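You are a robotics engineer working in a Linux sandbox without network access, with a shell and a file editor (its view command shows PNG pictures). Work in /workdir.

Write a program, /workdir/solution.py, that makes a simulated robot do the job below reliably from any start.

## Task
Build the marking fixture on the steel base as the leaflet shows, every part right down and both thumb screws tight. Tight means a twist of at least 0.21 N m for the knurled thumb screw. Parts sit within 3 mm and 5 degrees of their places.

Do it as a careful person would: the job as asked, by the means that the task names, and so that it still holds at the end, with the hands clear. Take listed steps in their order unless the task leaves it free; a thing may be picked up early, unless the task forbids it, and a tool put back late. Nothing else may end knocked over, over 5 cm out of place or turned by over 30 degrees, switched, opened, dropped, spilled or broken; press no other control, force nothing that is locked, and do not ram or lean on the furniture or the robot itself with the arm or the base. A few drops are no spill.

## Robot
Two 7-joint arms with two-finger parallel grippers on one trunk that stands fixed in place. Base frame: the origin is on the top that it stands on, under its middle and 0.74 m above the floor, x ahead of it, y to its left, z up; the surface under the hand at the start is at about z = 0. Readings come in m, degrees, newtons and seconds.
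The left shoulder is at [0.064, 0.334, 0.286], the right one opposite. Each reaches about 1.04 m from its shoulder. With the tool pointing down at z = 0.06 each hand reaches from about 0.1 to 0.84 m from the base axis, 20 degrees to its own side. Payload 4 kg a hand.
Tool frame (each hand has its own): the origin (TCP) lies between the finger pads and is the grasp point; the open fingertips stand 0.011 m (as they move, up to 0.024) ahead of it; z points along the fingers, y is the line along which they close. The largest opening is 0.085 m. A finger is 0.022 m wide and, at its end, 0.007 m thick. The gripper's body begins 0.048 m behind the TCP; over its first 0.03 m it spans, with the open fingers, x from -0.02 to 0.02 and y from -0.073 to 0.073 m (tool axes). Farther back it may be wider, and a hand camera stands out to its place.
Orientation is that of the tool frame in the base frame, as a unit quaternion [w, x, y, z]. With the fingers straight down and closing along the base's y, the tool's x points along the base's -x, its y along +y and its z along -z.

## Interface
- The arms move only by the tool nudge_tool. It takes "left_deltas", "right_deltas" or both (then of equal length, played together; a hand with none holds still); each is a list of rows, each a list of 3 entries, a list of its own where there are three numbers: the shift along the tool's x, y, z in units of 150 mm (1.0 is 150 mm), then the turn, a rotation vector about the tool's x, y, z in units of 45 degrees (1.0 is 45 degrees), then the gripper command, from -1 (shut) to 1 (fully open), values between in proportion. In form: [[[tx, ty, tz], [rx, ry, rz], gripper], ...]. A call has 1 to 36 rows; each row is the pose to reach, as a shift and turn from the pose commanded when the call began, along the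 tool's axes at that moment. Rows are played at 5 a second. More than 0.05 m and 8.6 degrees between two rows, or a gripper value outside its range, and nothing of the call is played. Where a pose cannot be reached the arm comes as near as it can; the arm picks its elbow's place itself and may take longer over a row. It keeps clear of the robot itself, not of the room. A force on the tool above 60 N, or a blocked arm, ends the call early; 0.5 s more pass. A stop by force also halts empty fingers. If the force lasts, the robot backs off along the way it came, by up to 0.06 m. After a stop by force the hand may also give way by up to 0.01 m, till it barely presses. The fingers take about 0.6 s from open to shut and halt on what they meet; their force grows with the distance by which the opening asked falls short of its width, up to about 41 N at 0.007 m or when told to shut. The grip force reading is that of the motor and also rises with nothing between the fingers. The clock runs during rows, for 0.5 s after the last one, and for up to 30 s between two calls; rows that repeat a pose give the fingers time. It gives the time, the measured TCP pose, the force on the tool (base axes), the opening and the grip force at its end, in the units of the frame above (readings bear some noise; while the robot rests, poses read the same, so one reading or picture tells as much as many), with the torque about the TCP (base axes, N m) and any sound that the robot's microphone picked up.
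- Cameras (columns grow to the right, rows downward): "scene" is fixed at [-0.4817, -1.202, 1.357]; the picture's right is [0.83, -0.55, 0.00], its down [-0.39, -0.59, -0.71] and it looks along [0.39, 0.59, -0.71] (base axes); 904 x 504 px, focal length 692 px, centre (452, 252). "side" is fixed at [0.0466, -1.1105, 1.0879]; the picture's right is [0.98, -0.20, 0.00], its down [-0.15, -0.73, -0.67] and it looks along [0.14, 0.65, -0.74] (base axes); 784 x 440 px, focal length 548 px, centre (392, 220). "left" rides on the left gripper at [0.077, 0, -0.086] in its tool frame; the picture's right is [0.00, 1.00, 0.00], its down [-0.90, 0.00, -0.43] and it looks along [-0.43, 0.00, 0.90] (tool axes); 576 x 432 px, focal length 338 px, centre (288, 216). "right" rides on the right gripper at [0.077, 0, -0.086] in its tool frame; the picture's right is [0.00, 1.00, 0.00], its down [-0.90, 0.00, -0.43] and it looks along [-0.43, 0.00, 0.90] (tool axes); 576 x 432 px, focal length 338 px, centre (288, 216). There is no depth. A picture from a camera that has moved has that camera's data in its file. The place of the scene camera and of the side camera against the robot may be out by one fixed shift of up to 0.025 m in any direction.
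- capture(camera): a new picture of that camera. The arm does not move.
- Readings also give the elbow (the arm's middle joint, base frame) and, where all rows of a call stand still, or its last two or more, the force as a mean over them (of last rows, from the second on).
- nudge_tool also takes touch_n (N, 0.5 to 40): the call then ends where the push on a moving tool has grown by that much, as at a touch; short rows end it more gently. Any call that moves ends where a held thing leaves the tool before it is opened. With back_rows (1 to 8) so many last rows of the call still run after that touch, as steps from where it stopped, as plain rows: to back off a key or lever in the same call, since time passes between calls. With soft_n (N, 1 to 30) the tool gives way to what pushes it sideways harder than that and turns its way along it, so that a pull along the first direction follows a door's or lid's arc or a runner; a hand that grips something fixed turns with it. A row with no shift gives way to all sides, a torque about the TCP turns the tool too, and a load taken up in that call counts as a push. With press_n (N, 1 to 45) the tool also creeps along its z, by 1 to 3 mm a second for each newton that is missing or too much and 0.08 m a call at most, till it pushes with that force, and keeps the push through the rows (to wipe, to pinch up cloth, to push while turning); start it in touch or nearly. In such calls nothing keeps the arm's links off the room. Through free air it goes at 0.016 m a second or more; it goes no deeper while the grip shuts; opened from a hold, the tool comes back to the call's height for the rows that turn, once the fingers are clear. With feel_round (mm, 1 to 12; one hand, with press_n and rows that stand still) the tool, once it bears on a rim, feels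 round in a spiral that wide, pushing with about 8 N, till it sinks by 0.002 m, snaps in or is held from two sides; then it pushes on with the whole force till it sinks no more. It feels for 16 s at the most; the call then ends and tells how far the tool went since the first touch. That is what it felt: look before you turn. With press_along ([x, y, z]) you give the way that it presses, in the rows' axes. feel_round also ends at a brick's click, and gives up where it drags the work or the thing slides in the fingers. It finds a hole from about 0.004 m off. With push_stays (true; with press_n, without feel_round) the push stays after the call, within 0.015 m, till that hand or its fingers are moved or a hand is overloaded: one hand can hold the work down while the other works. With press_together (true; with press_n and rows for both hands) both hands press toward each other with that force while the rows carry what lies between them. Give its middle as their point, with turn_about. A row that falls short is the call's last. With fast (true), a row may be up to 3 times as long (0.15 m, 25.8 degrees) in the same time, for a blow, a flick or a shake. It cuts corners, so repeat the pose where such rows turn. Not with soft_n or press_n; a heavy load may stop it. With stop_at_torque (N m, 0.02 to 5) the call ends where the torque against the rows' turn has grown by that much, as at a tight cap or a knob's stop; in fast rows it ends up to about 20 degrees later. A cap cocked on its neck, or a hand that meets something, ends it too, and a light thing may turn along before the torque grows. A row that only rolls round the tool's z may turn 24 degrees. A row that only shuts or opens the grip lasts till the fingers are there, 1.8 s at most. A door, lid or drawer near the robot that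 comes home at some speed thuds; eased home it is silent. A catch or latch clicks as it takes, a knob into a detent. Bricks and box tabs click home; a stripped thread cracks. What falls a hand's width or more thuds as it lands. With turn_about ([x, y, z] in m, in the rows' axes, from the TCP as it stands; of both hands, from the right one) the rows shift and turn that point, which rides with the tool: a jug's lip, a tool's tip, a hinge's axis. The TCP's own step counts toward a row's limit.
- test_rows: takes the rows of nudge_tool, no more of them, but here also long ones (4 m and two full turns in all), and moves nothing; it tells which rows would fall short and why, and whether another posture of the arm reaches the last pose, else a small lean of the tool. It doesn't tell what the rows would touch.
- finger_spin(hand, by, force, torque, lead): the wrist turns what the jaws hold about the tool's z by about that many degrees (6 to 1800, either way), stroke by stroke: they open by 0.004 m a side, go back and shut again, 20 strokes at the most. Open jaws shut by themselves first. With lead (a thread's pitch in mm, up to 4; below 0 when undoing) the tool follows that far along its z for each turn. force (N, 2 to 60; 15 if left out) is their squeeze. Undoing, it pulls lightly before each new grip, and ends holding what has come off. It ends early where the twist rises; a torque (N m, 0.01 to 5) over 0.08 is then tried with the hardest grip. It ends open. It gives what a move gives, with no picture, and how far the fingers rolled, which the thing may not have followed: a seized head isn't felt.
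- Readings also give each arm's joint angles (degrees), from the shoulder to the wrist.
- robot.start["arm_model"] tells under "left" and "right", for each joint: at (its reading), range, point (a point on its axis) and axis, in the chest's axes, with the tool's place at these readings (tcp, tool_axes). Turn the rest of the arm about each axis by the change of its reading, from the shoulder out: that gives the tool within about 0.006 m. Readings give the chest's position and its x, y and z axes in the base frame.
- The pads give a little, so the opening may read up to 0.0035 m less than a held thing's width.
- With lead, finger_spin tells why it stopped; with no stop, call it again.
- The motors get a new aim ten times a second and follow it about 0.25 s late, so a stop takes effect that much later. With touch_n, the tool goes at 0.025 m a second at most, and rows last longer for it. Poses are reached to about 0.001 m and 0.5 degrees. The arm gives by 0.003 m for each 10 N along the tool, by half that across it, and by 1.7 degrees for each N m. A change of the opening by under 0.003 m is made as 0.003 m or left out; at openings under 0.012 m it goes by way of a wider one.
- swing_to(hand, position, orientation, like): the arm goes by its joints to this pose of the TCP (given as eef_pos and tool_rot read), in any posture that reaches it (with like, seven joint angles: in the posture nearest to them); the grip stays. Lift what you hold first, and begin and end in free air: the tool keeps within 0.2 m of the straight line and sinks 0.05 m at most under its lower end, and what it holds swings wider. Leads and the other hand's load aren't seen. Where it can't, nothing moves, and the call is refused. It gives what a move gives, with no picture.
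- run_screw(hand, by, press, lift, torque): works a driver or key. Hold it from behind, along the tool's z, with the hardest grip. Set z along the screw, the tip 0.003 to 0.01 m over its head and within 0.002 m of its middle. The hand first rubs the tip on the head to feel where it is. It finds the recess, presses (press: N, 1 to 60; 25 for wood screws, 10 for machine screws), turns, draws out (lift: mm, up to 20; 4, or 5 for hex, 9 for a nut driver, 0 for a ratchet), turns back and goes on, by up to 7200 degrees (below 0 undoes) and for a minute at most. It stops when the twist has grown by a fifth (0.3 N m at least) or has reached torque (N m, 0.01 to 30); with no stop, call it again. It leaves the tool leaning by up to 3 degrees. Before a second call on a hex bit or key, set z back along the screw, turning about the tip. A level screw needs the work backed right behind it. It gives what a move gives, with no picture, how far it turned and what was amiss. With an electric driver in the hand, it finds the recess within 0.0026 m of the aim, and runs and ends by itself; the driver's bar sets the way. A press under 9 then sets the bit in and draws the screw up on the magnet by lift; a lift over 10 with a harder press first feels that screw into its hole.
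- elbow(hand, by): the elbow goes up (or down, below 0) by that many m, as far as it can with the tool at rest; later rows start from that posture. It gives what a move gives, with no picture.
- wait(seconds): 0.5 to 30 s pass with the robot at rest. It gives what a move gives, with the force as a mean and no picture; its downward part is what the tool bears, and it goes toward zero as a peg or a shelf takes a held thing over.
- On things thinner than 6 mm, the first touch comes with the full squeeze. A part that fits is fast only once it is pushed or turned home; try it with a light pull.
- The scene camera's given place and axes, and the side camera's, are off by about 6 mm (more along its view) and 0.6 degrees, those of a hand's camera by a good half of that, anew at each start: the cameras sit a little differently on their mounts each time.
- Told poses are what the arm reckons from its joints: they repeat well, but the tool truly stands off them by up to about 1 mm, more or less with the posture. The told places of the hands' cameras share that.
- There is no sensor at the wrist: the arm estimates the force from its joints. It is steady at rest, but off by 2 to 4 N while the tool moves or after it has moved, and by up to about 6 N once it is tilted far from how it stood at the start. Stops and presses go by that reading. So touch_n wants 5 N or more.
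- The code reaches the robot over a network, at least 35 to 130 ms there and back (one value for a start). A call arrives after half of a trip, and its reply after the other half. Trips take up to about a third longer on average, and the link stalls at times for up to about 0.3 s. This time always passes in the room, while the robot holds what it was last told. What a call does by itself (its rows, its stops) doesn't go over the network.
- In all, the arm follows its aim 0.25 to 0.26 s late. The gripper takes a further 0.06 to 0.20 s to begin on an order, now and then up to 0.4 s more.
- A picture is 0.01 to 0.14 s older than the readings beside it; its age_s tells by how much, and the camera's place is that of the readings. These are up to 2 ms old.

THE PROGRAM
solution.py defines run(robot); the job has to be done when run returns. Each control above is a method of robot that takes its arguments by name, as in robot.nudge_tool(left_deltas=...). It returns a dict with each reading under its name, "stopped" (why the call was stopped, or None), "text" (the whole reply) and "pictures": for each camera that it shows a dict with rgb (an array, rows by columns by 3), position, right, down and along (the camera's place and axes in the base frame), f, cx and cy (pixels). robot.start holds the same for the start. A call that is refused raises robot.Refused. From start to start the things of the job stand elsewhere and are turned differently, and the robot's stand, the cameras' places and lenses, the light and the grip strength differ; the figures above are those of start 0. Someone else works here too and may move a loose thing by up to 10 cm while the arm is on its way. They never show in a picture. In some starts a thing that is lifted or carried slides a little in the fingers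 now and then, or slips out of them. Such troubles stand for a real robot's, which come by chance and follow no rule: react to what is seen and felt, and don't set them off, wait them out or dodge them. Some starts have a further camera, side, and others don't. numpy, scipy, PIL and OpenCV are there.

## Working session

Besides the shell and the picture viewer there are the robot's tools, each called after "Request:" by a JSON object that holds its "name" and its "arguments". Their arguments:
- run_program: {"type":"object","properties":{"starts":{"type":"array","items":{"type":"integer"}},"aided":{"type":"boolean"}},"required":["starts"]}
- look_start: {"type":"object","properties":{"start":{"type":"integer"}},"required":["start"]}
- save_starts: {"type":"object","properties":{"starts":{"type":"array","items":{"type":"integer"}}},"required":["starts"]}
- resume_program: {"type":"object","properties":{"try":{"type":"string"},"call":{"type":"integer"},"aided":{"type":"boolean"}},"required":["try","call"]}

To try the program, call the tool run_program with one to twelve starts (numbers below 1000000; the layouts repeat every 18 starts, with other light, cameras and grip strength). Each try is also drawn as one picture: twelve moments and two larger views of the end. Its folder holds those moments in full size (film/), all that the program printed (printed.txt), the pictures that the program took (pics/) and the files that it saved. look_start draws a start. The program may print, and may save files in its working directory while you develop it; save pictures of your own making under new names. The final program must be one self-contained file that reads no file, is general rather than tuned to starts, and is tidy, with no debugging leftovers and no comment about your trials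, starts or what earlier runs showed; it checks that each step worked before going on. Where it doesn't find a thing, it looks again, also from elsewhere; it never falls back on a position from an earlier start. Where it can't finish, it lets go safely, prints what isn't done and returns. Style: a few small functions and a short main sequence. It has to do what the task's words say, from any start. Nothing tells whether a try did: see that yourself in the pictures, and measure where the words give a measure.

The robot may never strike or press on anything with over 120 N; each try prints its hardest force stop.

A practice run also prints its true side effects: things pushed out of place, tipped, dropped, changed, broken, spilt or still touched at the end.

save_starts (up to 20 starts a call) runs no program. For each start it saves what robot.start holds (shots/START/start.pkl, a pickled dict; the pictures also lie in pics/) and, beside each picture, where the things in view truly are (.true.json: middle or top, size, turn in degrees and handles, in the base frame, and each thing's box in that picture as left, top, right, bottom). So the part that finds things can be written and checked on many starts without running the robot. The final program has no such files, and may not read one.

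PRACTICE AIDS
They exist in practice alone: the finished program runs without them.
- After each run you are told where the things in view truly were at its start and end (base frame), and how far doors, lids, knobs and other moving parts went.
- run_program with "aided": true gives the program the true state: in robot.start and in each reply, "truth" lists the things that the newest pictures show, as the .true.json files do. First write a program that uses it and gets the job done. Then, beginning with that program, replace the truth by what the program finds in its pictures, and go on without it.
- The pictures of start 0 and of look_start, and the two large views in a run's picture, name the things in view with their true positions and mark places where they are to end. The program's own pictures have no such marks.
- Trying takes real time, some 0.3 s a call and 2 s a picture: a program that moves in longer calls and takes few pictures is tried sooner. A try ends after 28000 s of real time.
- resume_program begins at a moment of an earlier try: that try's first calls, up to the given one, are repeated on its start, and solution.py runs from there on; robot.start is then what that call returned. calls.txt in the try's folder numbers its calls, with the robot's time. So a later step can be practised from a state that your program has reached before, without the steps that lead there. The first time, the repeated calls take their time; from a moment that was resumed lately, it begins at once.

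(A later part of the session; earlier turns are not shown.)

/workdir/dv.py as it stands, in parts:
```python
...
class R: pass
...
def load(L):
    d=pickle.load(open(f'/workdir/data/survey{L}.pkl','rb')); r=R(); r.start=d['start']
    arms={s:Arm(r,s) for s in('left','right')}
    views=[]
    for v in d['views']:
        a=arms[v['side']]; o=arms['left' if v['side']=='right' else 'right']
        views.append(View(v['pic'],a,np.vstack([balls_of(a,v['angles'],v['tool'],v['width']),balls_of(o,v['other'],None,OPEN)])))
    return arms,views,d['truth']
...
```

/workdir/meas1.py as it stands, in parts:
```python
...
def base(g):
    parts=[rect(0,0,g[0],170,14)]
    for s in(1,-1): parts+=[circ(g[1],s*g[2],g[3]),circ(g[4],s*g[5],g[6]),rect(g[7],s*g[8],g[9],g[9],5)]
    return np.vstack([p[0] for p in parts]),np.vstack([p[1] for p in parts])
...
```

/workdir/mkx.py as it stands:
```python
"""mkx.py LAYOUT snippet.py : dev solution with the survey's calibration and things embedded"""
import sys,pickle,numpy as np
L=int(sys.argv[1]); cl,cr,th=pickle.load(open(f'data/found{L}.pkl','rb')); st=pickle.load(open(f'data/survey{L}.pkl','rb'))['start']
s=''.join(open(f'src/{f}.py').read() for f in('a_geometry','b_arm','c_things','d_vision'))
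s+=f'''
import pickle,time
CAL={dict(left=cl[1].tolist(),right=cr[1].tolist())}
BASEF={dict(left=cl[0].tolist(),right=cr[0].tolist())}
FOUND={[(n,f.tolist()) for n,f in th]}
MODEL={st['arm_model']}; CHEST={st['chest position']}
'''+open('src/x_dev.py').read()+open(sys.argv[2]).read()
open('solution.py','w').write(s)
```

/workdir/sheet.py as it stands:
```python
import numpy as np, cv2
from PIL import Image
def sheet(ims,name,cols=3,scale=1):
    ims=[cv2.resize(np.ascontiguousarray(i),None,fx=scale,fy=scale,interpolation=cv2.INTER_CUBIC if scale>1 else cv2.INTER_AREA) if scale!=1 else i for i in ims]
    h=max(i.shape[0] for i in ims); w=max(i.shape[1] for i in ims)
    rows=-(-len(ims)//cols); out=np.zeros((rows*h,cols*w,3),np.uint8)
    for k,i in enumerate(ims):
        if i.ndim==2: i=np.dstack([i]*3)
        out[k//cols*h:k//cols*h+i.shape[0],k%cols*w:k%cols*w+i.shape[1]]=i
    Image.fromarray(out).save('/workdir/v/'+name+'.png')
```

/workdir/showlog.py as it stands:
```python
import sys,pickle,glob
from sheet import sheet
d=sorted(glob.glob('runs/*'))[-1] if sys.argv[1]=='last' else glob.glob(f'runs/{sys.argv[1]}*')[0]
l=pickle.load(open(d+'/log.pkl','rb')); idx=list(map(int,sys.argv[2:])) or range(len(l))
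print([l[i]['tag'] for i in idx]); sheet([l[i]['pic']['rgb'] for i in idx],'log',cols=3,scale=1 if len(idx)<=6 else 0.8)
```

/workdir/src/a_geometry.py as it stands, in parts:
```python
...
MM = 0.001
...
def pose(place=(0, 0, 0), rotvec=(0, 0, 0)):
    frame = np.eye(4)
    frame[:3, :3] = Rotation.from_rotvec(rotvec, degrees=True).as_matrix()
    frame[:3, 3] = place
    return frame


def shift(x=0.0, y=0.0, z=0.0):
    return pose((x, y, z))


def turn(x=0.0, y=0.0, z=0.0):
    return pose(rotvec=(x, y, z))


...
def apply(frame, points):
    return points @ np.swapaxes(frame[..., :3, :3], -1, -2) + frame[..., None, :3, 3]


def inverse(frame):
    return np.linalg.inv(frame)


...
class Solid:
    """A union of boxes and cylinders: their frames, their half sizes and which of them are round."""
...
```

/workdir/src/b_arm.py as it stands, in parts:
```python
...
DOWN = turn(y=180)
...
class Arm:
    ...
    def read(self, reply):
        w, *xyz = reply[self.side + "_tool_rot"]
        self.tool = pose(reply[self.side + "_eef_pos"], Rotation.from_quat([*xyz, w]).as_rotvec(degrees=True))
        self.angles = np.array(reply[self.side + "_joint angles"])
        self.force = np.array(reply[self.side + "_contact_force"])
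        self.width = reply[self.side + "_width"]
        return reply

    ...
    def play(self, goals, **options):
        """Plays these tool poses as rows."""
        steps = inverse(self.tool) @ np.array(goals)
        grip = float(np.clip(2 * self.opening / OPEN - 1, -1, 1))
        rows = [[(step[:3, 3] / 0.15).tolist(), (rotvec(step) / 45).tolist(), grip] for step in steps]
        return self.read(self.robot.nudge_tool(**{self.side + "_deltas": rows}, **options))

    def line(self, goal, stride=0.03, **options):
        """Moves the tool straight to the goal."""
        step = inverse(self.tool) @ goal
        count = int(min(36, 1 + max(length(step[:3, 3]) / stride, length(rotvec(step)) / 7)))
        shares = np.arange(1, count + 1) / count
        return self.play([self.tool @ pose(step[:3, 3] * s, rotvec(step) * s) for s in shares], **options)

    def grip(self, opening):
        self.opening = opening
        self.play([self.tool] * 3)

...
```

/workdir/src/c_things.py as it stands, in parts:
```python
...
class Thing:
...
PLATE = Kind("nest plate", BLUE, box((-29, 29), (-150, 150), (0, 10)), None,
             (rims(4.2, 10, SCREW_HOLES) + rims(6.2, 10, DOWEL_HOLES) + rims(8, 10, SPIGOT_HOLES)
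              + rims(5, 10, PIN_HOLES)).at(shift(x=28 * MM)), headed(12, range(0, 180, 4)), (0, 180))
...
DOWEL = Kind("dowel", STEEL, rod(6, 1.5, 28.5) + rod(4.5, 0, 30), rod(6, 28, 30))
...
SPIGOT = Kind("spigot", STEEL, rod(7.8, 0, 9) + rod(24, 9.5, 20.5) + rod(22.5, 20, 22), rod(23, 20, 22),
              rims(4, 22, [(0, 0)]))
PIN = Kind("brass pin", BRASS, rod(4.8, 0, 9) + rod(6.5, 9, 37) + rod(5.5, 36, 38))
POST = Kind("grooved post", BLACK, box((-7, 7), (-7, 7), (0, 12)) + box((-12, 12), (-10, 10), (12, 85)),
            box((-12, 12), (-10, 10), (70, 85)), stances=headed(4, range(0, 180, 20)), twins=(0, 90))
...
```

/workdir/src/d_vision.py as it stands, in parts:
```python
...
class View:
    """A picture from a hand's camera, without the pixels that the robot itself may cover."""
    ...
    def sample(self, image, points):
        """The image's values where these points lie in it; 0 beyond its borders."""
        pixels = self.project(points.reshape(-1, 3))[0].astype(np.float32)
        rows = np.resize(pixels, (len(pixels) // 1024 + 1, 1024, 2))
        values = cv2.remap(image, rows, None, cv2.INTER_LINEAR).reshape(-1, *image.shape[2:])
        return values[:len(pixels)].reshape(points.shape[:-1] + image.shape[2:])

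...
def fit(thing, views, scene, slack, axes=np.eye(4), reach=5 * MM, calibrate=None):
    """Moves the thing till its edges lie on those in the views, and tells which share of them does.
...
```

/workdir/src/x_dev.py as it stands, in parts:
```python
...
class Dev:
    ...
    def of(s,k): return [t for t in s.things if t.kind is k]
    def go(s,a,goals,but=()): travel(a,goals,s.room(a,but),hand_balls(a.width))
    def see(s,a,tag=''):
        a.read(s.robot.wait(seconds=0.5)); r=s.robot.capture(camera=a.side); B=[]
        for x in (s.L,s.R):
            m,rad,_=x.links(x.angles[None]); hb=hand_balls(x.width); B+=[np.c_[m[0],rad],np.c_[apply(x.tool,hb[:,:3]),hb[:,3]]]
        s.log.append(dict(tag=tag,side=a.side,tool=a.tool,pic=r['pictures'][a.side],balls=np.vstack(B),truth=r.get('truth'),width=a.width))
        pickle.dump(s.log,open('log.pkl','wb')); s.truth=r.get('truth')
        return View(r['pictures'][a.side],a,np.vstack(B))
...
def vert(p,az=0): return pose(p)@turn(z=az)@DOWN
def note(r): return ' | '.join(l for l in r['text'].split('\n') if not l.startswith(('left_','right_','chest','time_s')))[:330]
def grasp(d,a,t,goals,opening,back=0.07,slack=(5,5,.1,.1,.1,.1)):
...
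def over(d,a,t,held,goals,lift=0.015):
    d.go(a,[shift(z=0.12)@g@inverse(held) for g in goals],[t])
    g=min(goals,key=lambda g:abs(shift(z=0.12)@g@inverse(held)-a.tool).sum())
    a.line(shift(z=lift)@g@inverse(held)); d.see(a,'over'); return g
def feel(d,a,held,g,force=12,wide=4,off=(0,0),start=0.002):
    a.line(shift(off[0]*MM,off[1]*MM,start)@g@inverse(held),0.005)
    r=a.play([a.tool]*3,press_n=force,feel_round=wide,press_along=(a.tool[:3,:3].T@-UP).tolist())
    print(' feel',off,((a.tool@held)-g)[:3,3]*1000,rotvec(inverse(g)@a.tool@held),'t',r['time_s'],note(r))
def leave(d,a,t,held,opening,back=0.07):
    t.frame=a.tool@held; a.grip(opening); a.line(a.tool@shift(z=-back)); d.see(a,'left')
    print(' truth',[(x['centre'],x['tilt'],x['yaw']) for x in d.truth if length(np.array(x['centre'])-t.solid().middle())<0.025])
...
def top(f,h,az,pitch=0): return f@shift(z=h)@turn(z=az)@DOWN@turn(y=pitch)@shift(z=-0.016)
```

Request:
{"name": "resume_program", "arguments": {"try": "014_start5", "call": 129, "aided": true}}

```text
start 5: the program ran to its end; ended at 482 s after 76 calls; force stops 0; side effects: none; picture: runs/015_start5/film.png
truly, at the start (base frame, m): blue nest plate middle [0.382, 0.222, 0.017], turned -1.0 degrees; dowel pin middle [0.536, -0.257, 0.015], turned 16.0 degrees; grooved post middle [0.457, -0.33, 0.046], turned -90.0 degrees; dowel pin middle [0.151, -0.286, 0.015], turned -106.0 degrees; grooved post middle [0.457, -0.39, 0.046], turned 90.0 degrees; round spigot middle [0.12, 0.225, 0.011], turned 28.0 degrees; brass stop pin middle [0.445, 0.127, 0.019], turned 104.0 degrees; round spigot middle [0.577, 0.298, 0.011], turned -90.0 degrees; brass stop pin middle [0.338, 0.287, 0.019], turned -79.0 degrees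; round spigot middle [0.173, 0.359, 0.011], turned 139.0 degrees; brass stop pin middle [0.481, 0.13, 0.019], turned 69.0 degrees; orange beam shield middle [0.362, -0.216, 0.049], turned -72.0 degrees; knurled thumb screw middle [0.598, -0.343, 0.014], turned 64.0 degrees; knurled thumb screw middle [0.337, -0.503, 0.014], turned 91.0 degrees; plate rest middle [0.382, 0.222, 0.006], turned -91.0 degrees; spigot block middle [0.377, 0.377, 0.008], turned -90.0 degrees
truly, at the end (base frame, m): blue nest plate middle [0.264, -0.006, 0.023], turned -90.0 degrees; dowel pin middle [0.25, -0.113, 0.018], turned 40.0 degrees; grooved post middle [0.337, 0.115, 0.046], turned -90.0 degrees; dowel pin middle [0.25, 0.103, 0.018], turned -11.0 degrees; grooved post middle [0.337, -0.125, 0.046], turned 90.0 degrees; round spigot middle [0.12, 0.225, 0.011], turned 28.0 degrees; brass stop pin middle [0.445, 0.127, 0.019], turned 104.0 degrees; round spigot middle [0.577, 0.298, 0.011], turned -90.0 degrees; brass stop pin middle [0.338, 0.287, 0.019], turned -79.0 degrees; round spigot middle [0.173, 0.359, 0.011], turned 139.0 degrees; brass stop pin middle [0.481, 0.13, 0.019], turned 69.0 degrees; orange beam shield middle [0.337, -0.005, 0.073], turned 0.0 degrees; knurled thumb screw middle [0.598, -0.343, 0.014], turned 64.0 degrees; knurled thumb screw middle [0.264, 0.13, 0.032], turned 53.0 degrees; screw block middle [0.376, -0.36, 0.008], turned -90.0 degrees; spigot block middle [0.377, 0.377, 0.008], turned -90.0 degrees
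spin 0.3 351.6 fingers rolled: 0.0 | strokes: 0 | stopped: the jaws are shut, and hold nothing
spin 0.4 353.7 fingers rolled: 0.0 | strokes: 0 | stopped: the jaws are shut, and hold nothing
spin 0.5 355.8 fingers rolled: 0.0 | strokes: 0 | stopped: the jaws are shut, and hold nothing
spin 0.7 357.9 fingers rolled: 0.0 | strokes: 0 | stopped: the jaws are shut, and hold nothing
spin 1.0 360.0 fingers rolled: 0.0 | strokes: 0 | stopped: the jaws are shut, and hold nothing
undo 0.07 undo -0.03 undo -0.04 undo -0.04 grooved post hover fit 0.74 [-1.4 -1.6 -0. ]
 reached [ 0.6  0.5 -0.3] None
 shut 0.02 25.9
 held fit 0.75 [ 1.5  0.  -0.7] [-0.  -1.1  0. ]
 feel (0, 0) [ -1.2  -1.4 -14.8] [ 0.6 -0.8 -0. ] t 395.9 right joints allow a turn about the tool's z of: [70.0, -360.0] | the right tool went since the first touch: [-0.0026, -0.0001, -0.0146] | stopped in row 3 (right hand): it sank and bears again, or is held from two sides; the commanded pose is now the measured one
 truth [([0.337, 0.115, 0.046], 0, -90.0)]
grooved post hover fit 0.82 [-1.7  0.3 -0. ]
 reached [ 0.6 -0.   0.1] None
 shut 0.02 26.0
 held fit 0.73 [-0.1  0.1 -0.1] [-0.1 -0.1 -0.1]
 feel (0, 0) [ -0.9   1.6 -17.1] [-0.3 -0.8 -0.2] t 425.8 right joints allow a turn about the tool's z of: [120.0, -360.0] | the right tool went since the first touch: [-0.0018, -0.0006, -0.015] | stopped in row 3 (right hand): it sank and bears again, or is held from two sides; the commanded pose is now the measured one
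 truth [([0.337, -0.125, 0.046], 0, 90.0)]
beam shield hover fit 0.76 [ 3. -0. -0.]
 reached [0.  0.2 0. ] None
 shut 0.004 22.3
 held fit 0.54 [ 0.  -0.2  0. ] [-0.2 -0.1  0. ]
 feel (0, 0) [ -1.    3.9 -61. ] [-0.5  0.2  0.7] t 473.7 right joints allow a turn about the tool's z of: [280.0, -190.0] | the right tool went since the first touch: [-0.0016, 0.0015, -0.0008]
[ -0.4   3.9 -61. ] right joints allow a turn about the tool's z of: [280.0, -190.0]
 truth [([0.337, -0.005, 0.073], 0, 0.0)]
```

```bash
cd /workdir && ls runs/015_start5 runs/015_start5/film && python showlog.py last 0 1 2 3 10 11
```

```text
runs/015_start5:
calls.txt
film
film.png
log.pkl
pics
printed.txt
solution.py

runs/015_start5/film:
00_142s.png
01_152s.png
02_165s.png
03_204s.png
04_279s.png
05_345s.png
06_364s.png
07_387s.png
08_407s.png
09_453s.png
10_477s.png
11_482s.png
['hover', 'held', 'over', 'left', 'over', 'left']
```

View /workdir/v/log.png

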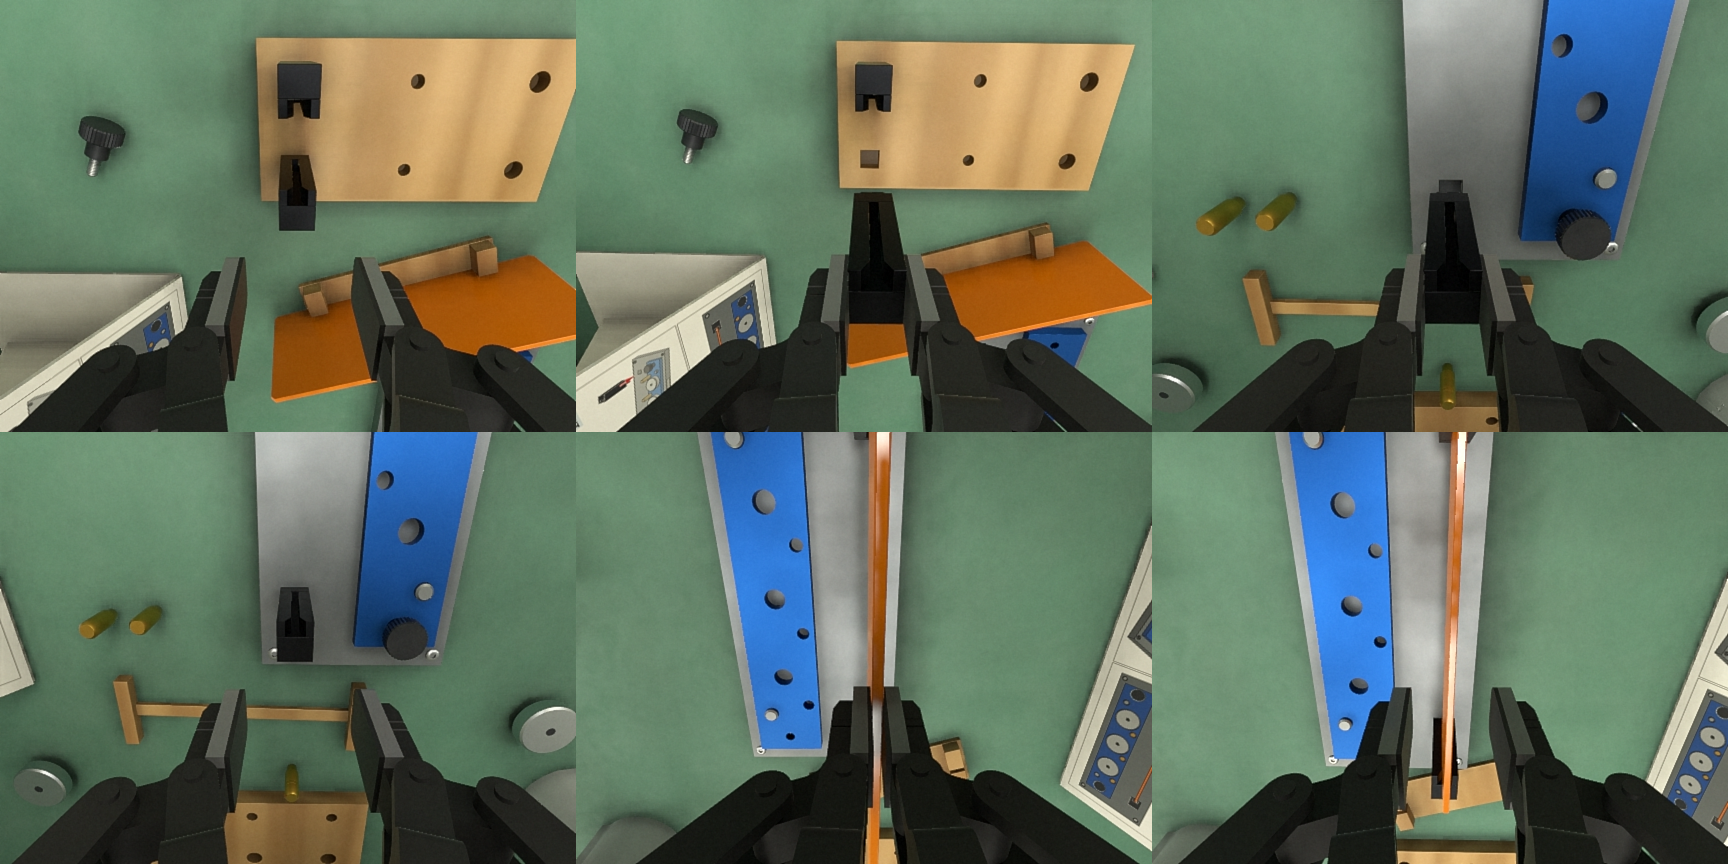

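View /workdir/runs/015_start5/film.png

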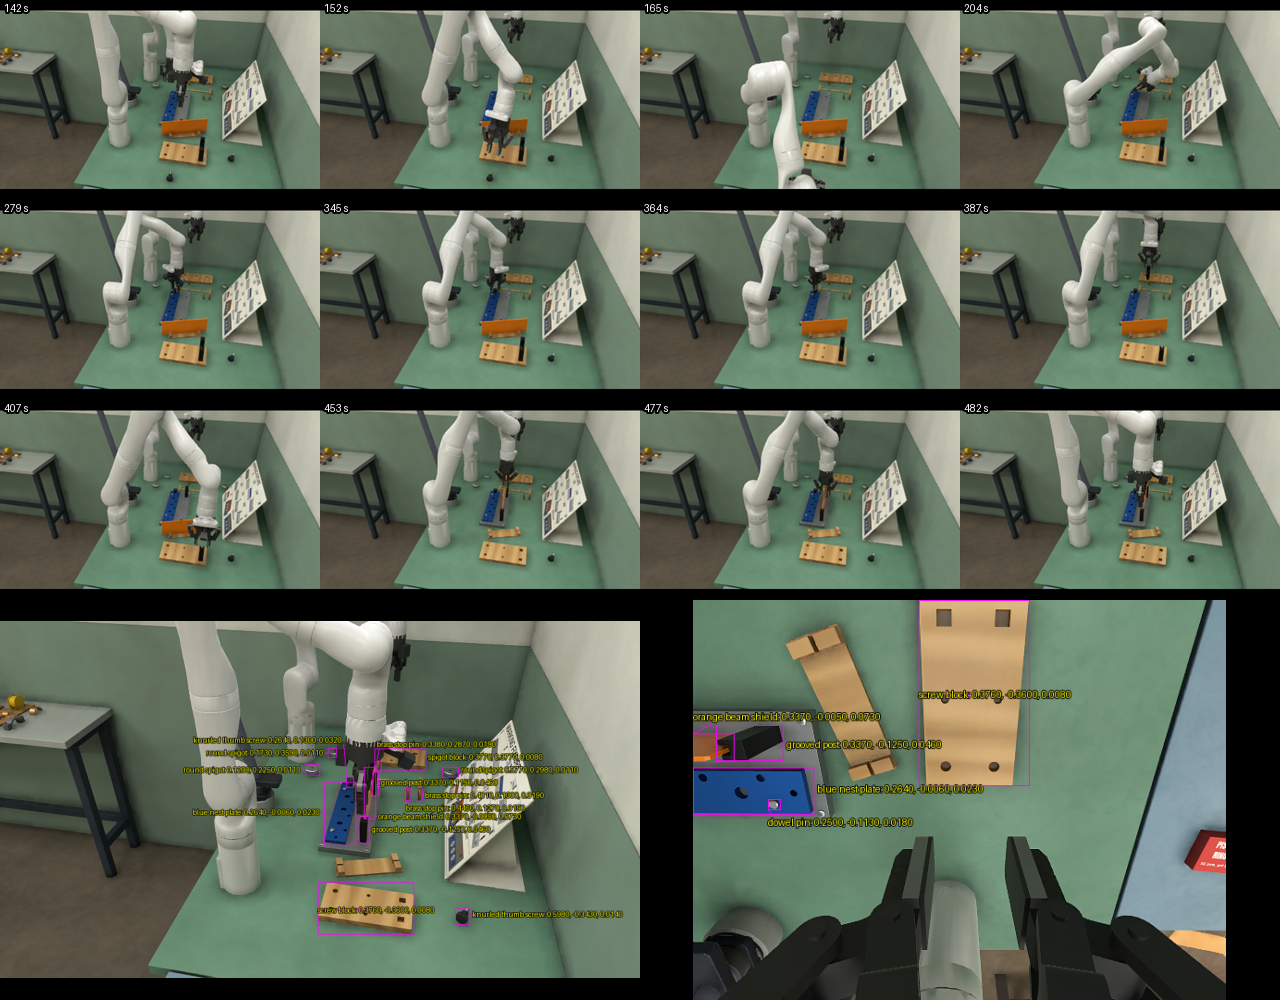

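```bash
cd /workdir && cat >> dv.py <<'EOF'
def logviews(run,L):
    import glob
    l=pickle.load(open(glob.glob(f'/workdir/runs/{run}*')[0]+'/log.pkl','rb')); cl,cr,_=pickle.load(open(f'/workdir/data/found{L}.pkl','rb'))
    arms={}
    for s,c in (('left',cl),('right',cr)): arms[s]=R(); arms[s].mount_error=c[1]; arms[s].base=c[0]; arms[s].bench_tint=np.array([-.265,-.16,4.9])
    return [View(x['pic'],arms[x['side']],x['balls']) for x in l],l
def rectify(view,frame,xr,yr,res=0.1,gain=1.0):
    X,Y=np.meshgrid(np.arange(*xr,res),np.arange(yr[1],yr[0],-res)); P=apply(frame,np.stack([X,Y,0*X],-1)*MM)
    im=(255*(view.sample(view.rgb,P)/255)**gain).clip(0,255).astype('u1')
    for x in range(int(np.ceil(xr[0]/5))*5,xr[1],5): im[::6 if x else 2,int((x-xr[0])/res)]=(255,0,0)
    for y in range(int(np.ceil(yr[0]/5+.01))*5,yr[1],5): im[min(int((yr[1]-y)/res),len(im)-1),::6 if y else 2]=(255,0,0)
    return im
EOF
cat > t_post.py <<'EOF'
from dv import *
vs,l=logviews('015',5)
t=Thing(POST,pose((0.457,-0.39,0.004),(0,0,90))); print(fit(t,[vs[0],vs[1],vs[4]],Solid(),(3,3,1,.1,.1,3)),t.frame[:3,3])
ims=[rectify(vs[0],t.frame@shift(z=0.085),(-20,20),(-20,20),gain=0.45),rectify(vs[4],t.frame@shift(z=0.085),(-20,20),(-20,20),gain=0.45)]
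t=Thing(POST,l[1]['tool']@inverse(pose((0,0,0.077))@DOWN@shift(z=-0.016))); print(fit(t,[vs[1]],Solid(),(3,1,1,.1,1,1),l[1]['tool']))
ims.append(rectify(vs[1],t.frame@shift(z=0.085),(-20,20),(-20,20),gain=0.45))
for s in(1,-1): ims.append(rectify(vs[1],t.frame@shift(x=s*0.012)@turn(z=90)@turn(x=90),(-20,20),(-5,95),res=0.15,gain=0.4))
sheet(ims,'post',cols=5)
EOF
python t_post.py; ls v | head -50
```

```text
0.81619906 [ 0.4551 -0.3903  0.0041]
0.7498359
a.png
crops.png
leaf.png
log.png
mask.png
ortho.png
parts.png
post.png
scenes0.png
scenes1.png
scenes2.png
survey.png
```

View /workdir/v/post.png

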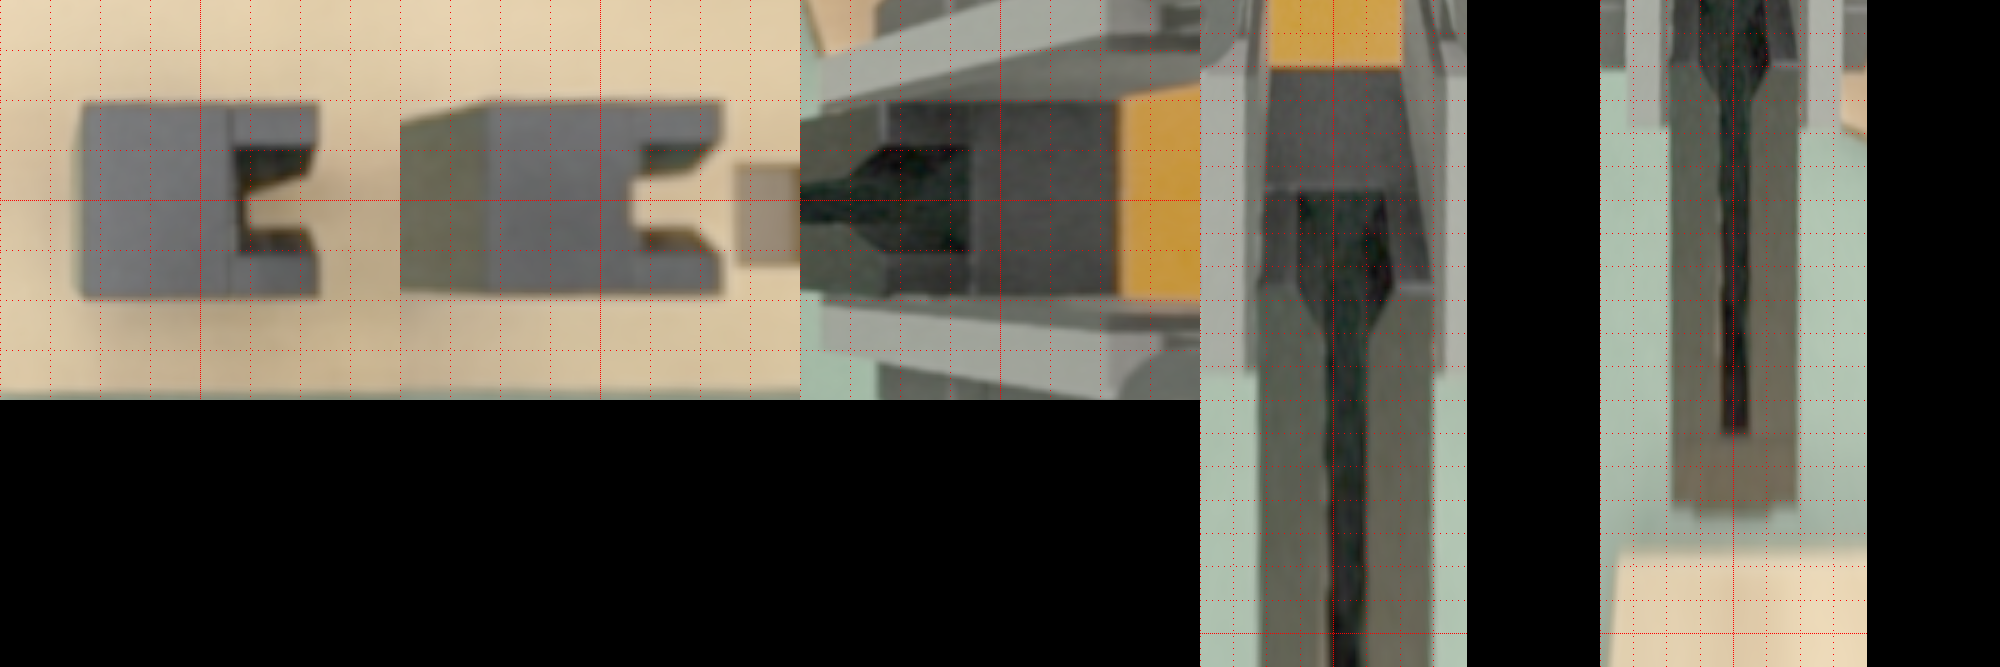

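```bash
cd /workdir
cat > x5.py <<'EOF'
def run(robot):
    d=Dev(robot); a=d.R; a.opening=0.045
    for t,y in zip(d.of(DOWEL),(1,-1)): t.frame=a.base@shift(-0.042,0.108*y,0.003)
    d.of(PLATE)[0].frame=a.base@shift(-0.028,0,0.018)
    g=a.tool.copy(); g[:3,3]=(0.2642,0.1295,0.0465+0.018); a.line(g,0.01)
    for tq in (0.3,0.4,0.5,0.7,1.0):
        r=a.read(robot.finger_spin(hand=a.side,by=90,force=15,torque=tq,lead=1.0)); print('spin',tq,r['time_s'],note(r))
    a.opening=0; a.play([a.tool]); t0=np.array(a.play([a.tool]*2)['right_torque'])
    for k in range(6):
        r=a.play([a.tool@turn(z=-2)]*3); print('undo',round(r['right_torque'][2]-t0[2],2),end=' ')
    a.grip(0.045); a.line(shift(z=0.1)@a.tool); d.see(a,'spun')
    d.go(a,[vert((0.35,-0.35,0.3),z) for z in range(0,360,30)])
    a=d.L
    t=max(d.of(SPIGOT),key=lambda t:t.frame[0,3]); t.frame=pose(t.frame[:3,3]*(1,1,0))
    held=grasp(d,a,t,[top(t.frame,0.0175,az) for az in(0,30,180,210)],0.065)
    g=over(d,a,t,held,[a.base@shift(-0.028,0,0.028)@turn(z=z) for z in range(0,360,30)])
    feel(d,a,held,g,force=12,off=(0,2)); leave(d,a,t,held,0.06)
    t=max(d.of(PIN),key=lambda t:t.frame[0,3]); t.frame=pose(t.frame[:3,3]*(1,1,0))
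    held=grasp(d,a,t,[top(t.frame,0.032,az) for az in(0,180)],0.03)
    g=over(d,a,t,held,[a.base@shift(-0.008,-0.029,0.028)@turn(z=z) for z in range(0,360,30)])
    feel(d,a,held,g,force=12,off=(2,0)); leave(d,a,t,held,0.03)
EOF
python mkx.py 5 x5.py
```

```text
(no output)
```

Request:
{"name": "resume_program", "arguments": {"try": "014_start5", "call": 129, "aided": true}}

```text
start 5: the program ran to its end; ended at 515 s after 60 calls; force stops 0; side effects: none; picture: runs/016_start5/film.png
truly, at the start (base frame, m): blue nest plate middle [0.382, 0.222, 0.017], turned -1.0 degrees; dowel pin middle [0.536, -0.257, 0.015], turned 16.0 degrees; grooved post middle [0.457, -0.33, 0.046], turned -90.0 degrees; dowel pin middle [0.151, -0.286, 0.015], turned -106.0 degrees; grooved post middle [0.457, -0.39, 0.046], turned 90.0 degrees; round spigot middle [0.12, 0.225, 0.011], turned 28.0 degrees; brass stop pin middle [0.445, 0.127, 0.019], turned 104.0 degrees; round spigot middle [0.577, 0.298, 0.011], turned -90.0 degrees; brass stop pin middle [0.338, 0.287, 0.019], turned -79.0 degrees; round spigot middle [0.173, 0.359, 0.011], turned 139.0 degrees; brass stop pin middle [0.481, 0.13, 0.019], turned 69.0 degrees; orange beam shield middle [0.362, -0.216, 0.049], turned -72.0 degrees; knurled thumb screw middle [0.598, -0.343, 0.014], turned 64.0 degrees; knurled thumb screw middle [0.337, -0.503, 0.014], turned 91.0 degrees; plate rest middle [0.382, 0.222, 0.006], turned -91.0 degrees; spigot block middle [0.377, 0.377, 0.008], turned -90.0 degrees
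truly, at the end (base frame, m): blue nest plate middle [0.264, -0.006, 0.023], turned -90.0 degrees; dowel pin middle [0.25, -0.113, 0.018], turned 40.0 degrees; grooved post middle [0.457, -0.33, 0.046], turned -90.0 degrees; dowel pin middle [0.25, 0.103, 0.018], turned -11.0 degrees; grooved post middle [0.457, -0.39, 0.046], turned 90.0 degrees; round spigot middle [0.12, 0.225, 0.011], turned 28.0 degrees; brass stop pin middle [0.445, 0.127, 0.019], turned 104.0 degrees; round spigot middle [0.264, -0.006, 0.029], turned -150.0 degrees; brass stop pin middle [0.338, 0.287, 0.019], turned -79.0 degrees; round spigot middle [0.173, 0.359, 0.011], turned 139.0 degrees; brass stop pin middle [0.284, -0.035, 0.037], turned 10.0 degrees; orange beam shield middle [0.362, -0.216, 0.049], turned -72.0 degrees; knurled thumb screw middle [0.598, -0.343, 0.014], turned 64.0 degrees; knurled thumb screw middle [0.264, 0.13, 0.032], turned 57.0 degrees; shield rest middle [0.362, -0.216, 0.01], turned -72.0 degrees; screw block middle [0.377, -0.36, 0.008], turned -90.0 degrees
spin 0.3 363.1 fingers rolled: 36.0 | strokes: 2 | stopped: the twist at the wrist rose to the torque asked for
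spin 0.4 386.9 fingers rolled: 90.0 | strokes: 3
spin 0.5 403.0 fingers rolled: 90.0 | strokes: 2
spin 0.7 416.8 fingers rolled: 90.0 | strokes: 2
spin 1.0 437.6 fingers rolled: 90.0 | strokes: 2
undo -0.17 undo -0.3 undo -0.26 undo -0.37 undo -0.42 undo -0.33 spigot hover fit 0.78 [ 1.1 -3.7 -0. ]
 reached [-0.6  0.5  0. ] None
 shut 0.0484 26.2
 held fit 0.92 [-0.3 -0.4 -1. ] [-0.3  0.4  0. ]
 feel (0, 2) [-0.2 -0.4 -9.2] [ 0.8 -0.5 -0.3] t 484.9 left joints allow a turn about the tool's z of: [240.0, -240.0] | the left tool went since the first touch: [-0.0006, -0.0025, -0.01] | stopped in row 3 (left hand): it sank and bears again, or is held from two sides; the commanded pose is now the measured one
 truth [([0.264, -0.006, 0.023], 0, -90.0), ([0.264, -0.006, 0.029], 0, -150.0)]
brass pin hover fit 0.57 [ 0.2 -0.9 -0. ]
 reached [0.1 0.3 0.4] None
 shut 0.0132 25.7
 held fit 0.57 [-0.3 -0.4 -0.1] [-0.2  1.4 -0. ]
 feel (2, 0) [ -0.3  -0.1 -10.4] [ 0.5 -0.7 -0.4] t 511.2 left joints allow a turn about the tool's z of: [230.0, -240.0] | the left tool went since the first touch: [-0.0034, 0.0003, -0.011] | stopped in row 3 (left hand): it sank and bears again, or is held from two sides; the commanded pose is now the measured one
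 truth [([0.284, -0.035, 0.037], 0, 10.0)]
```

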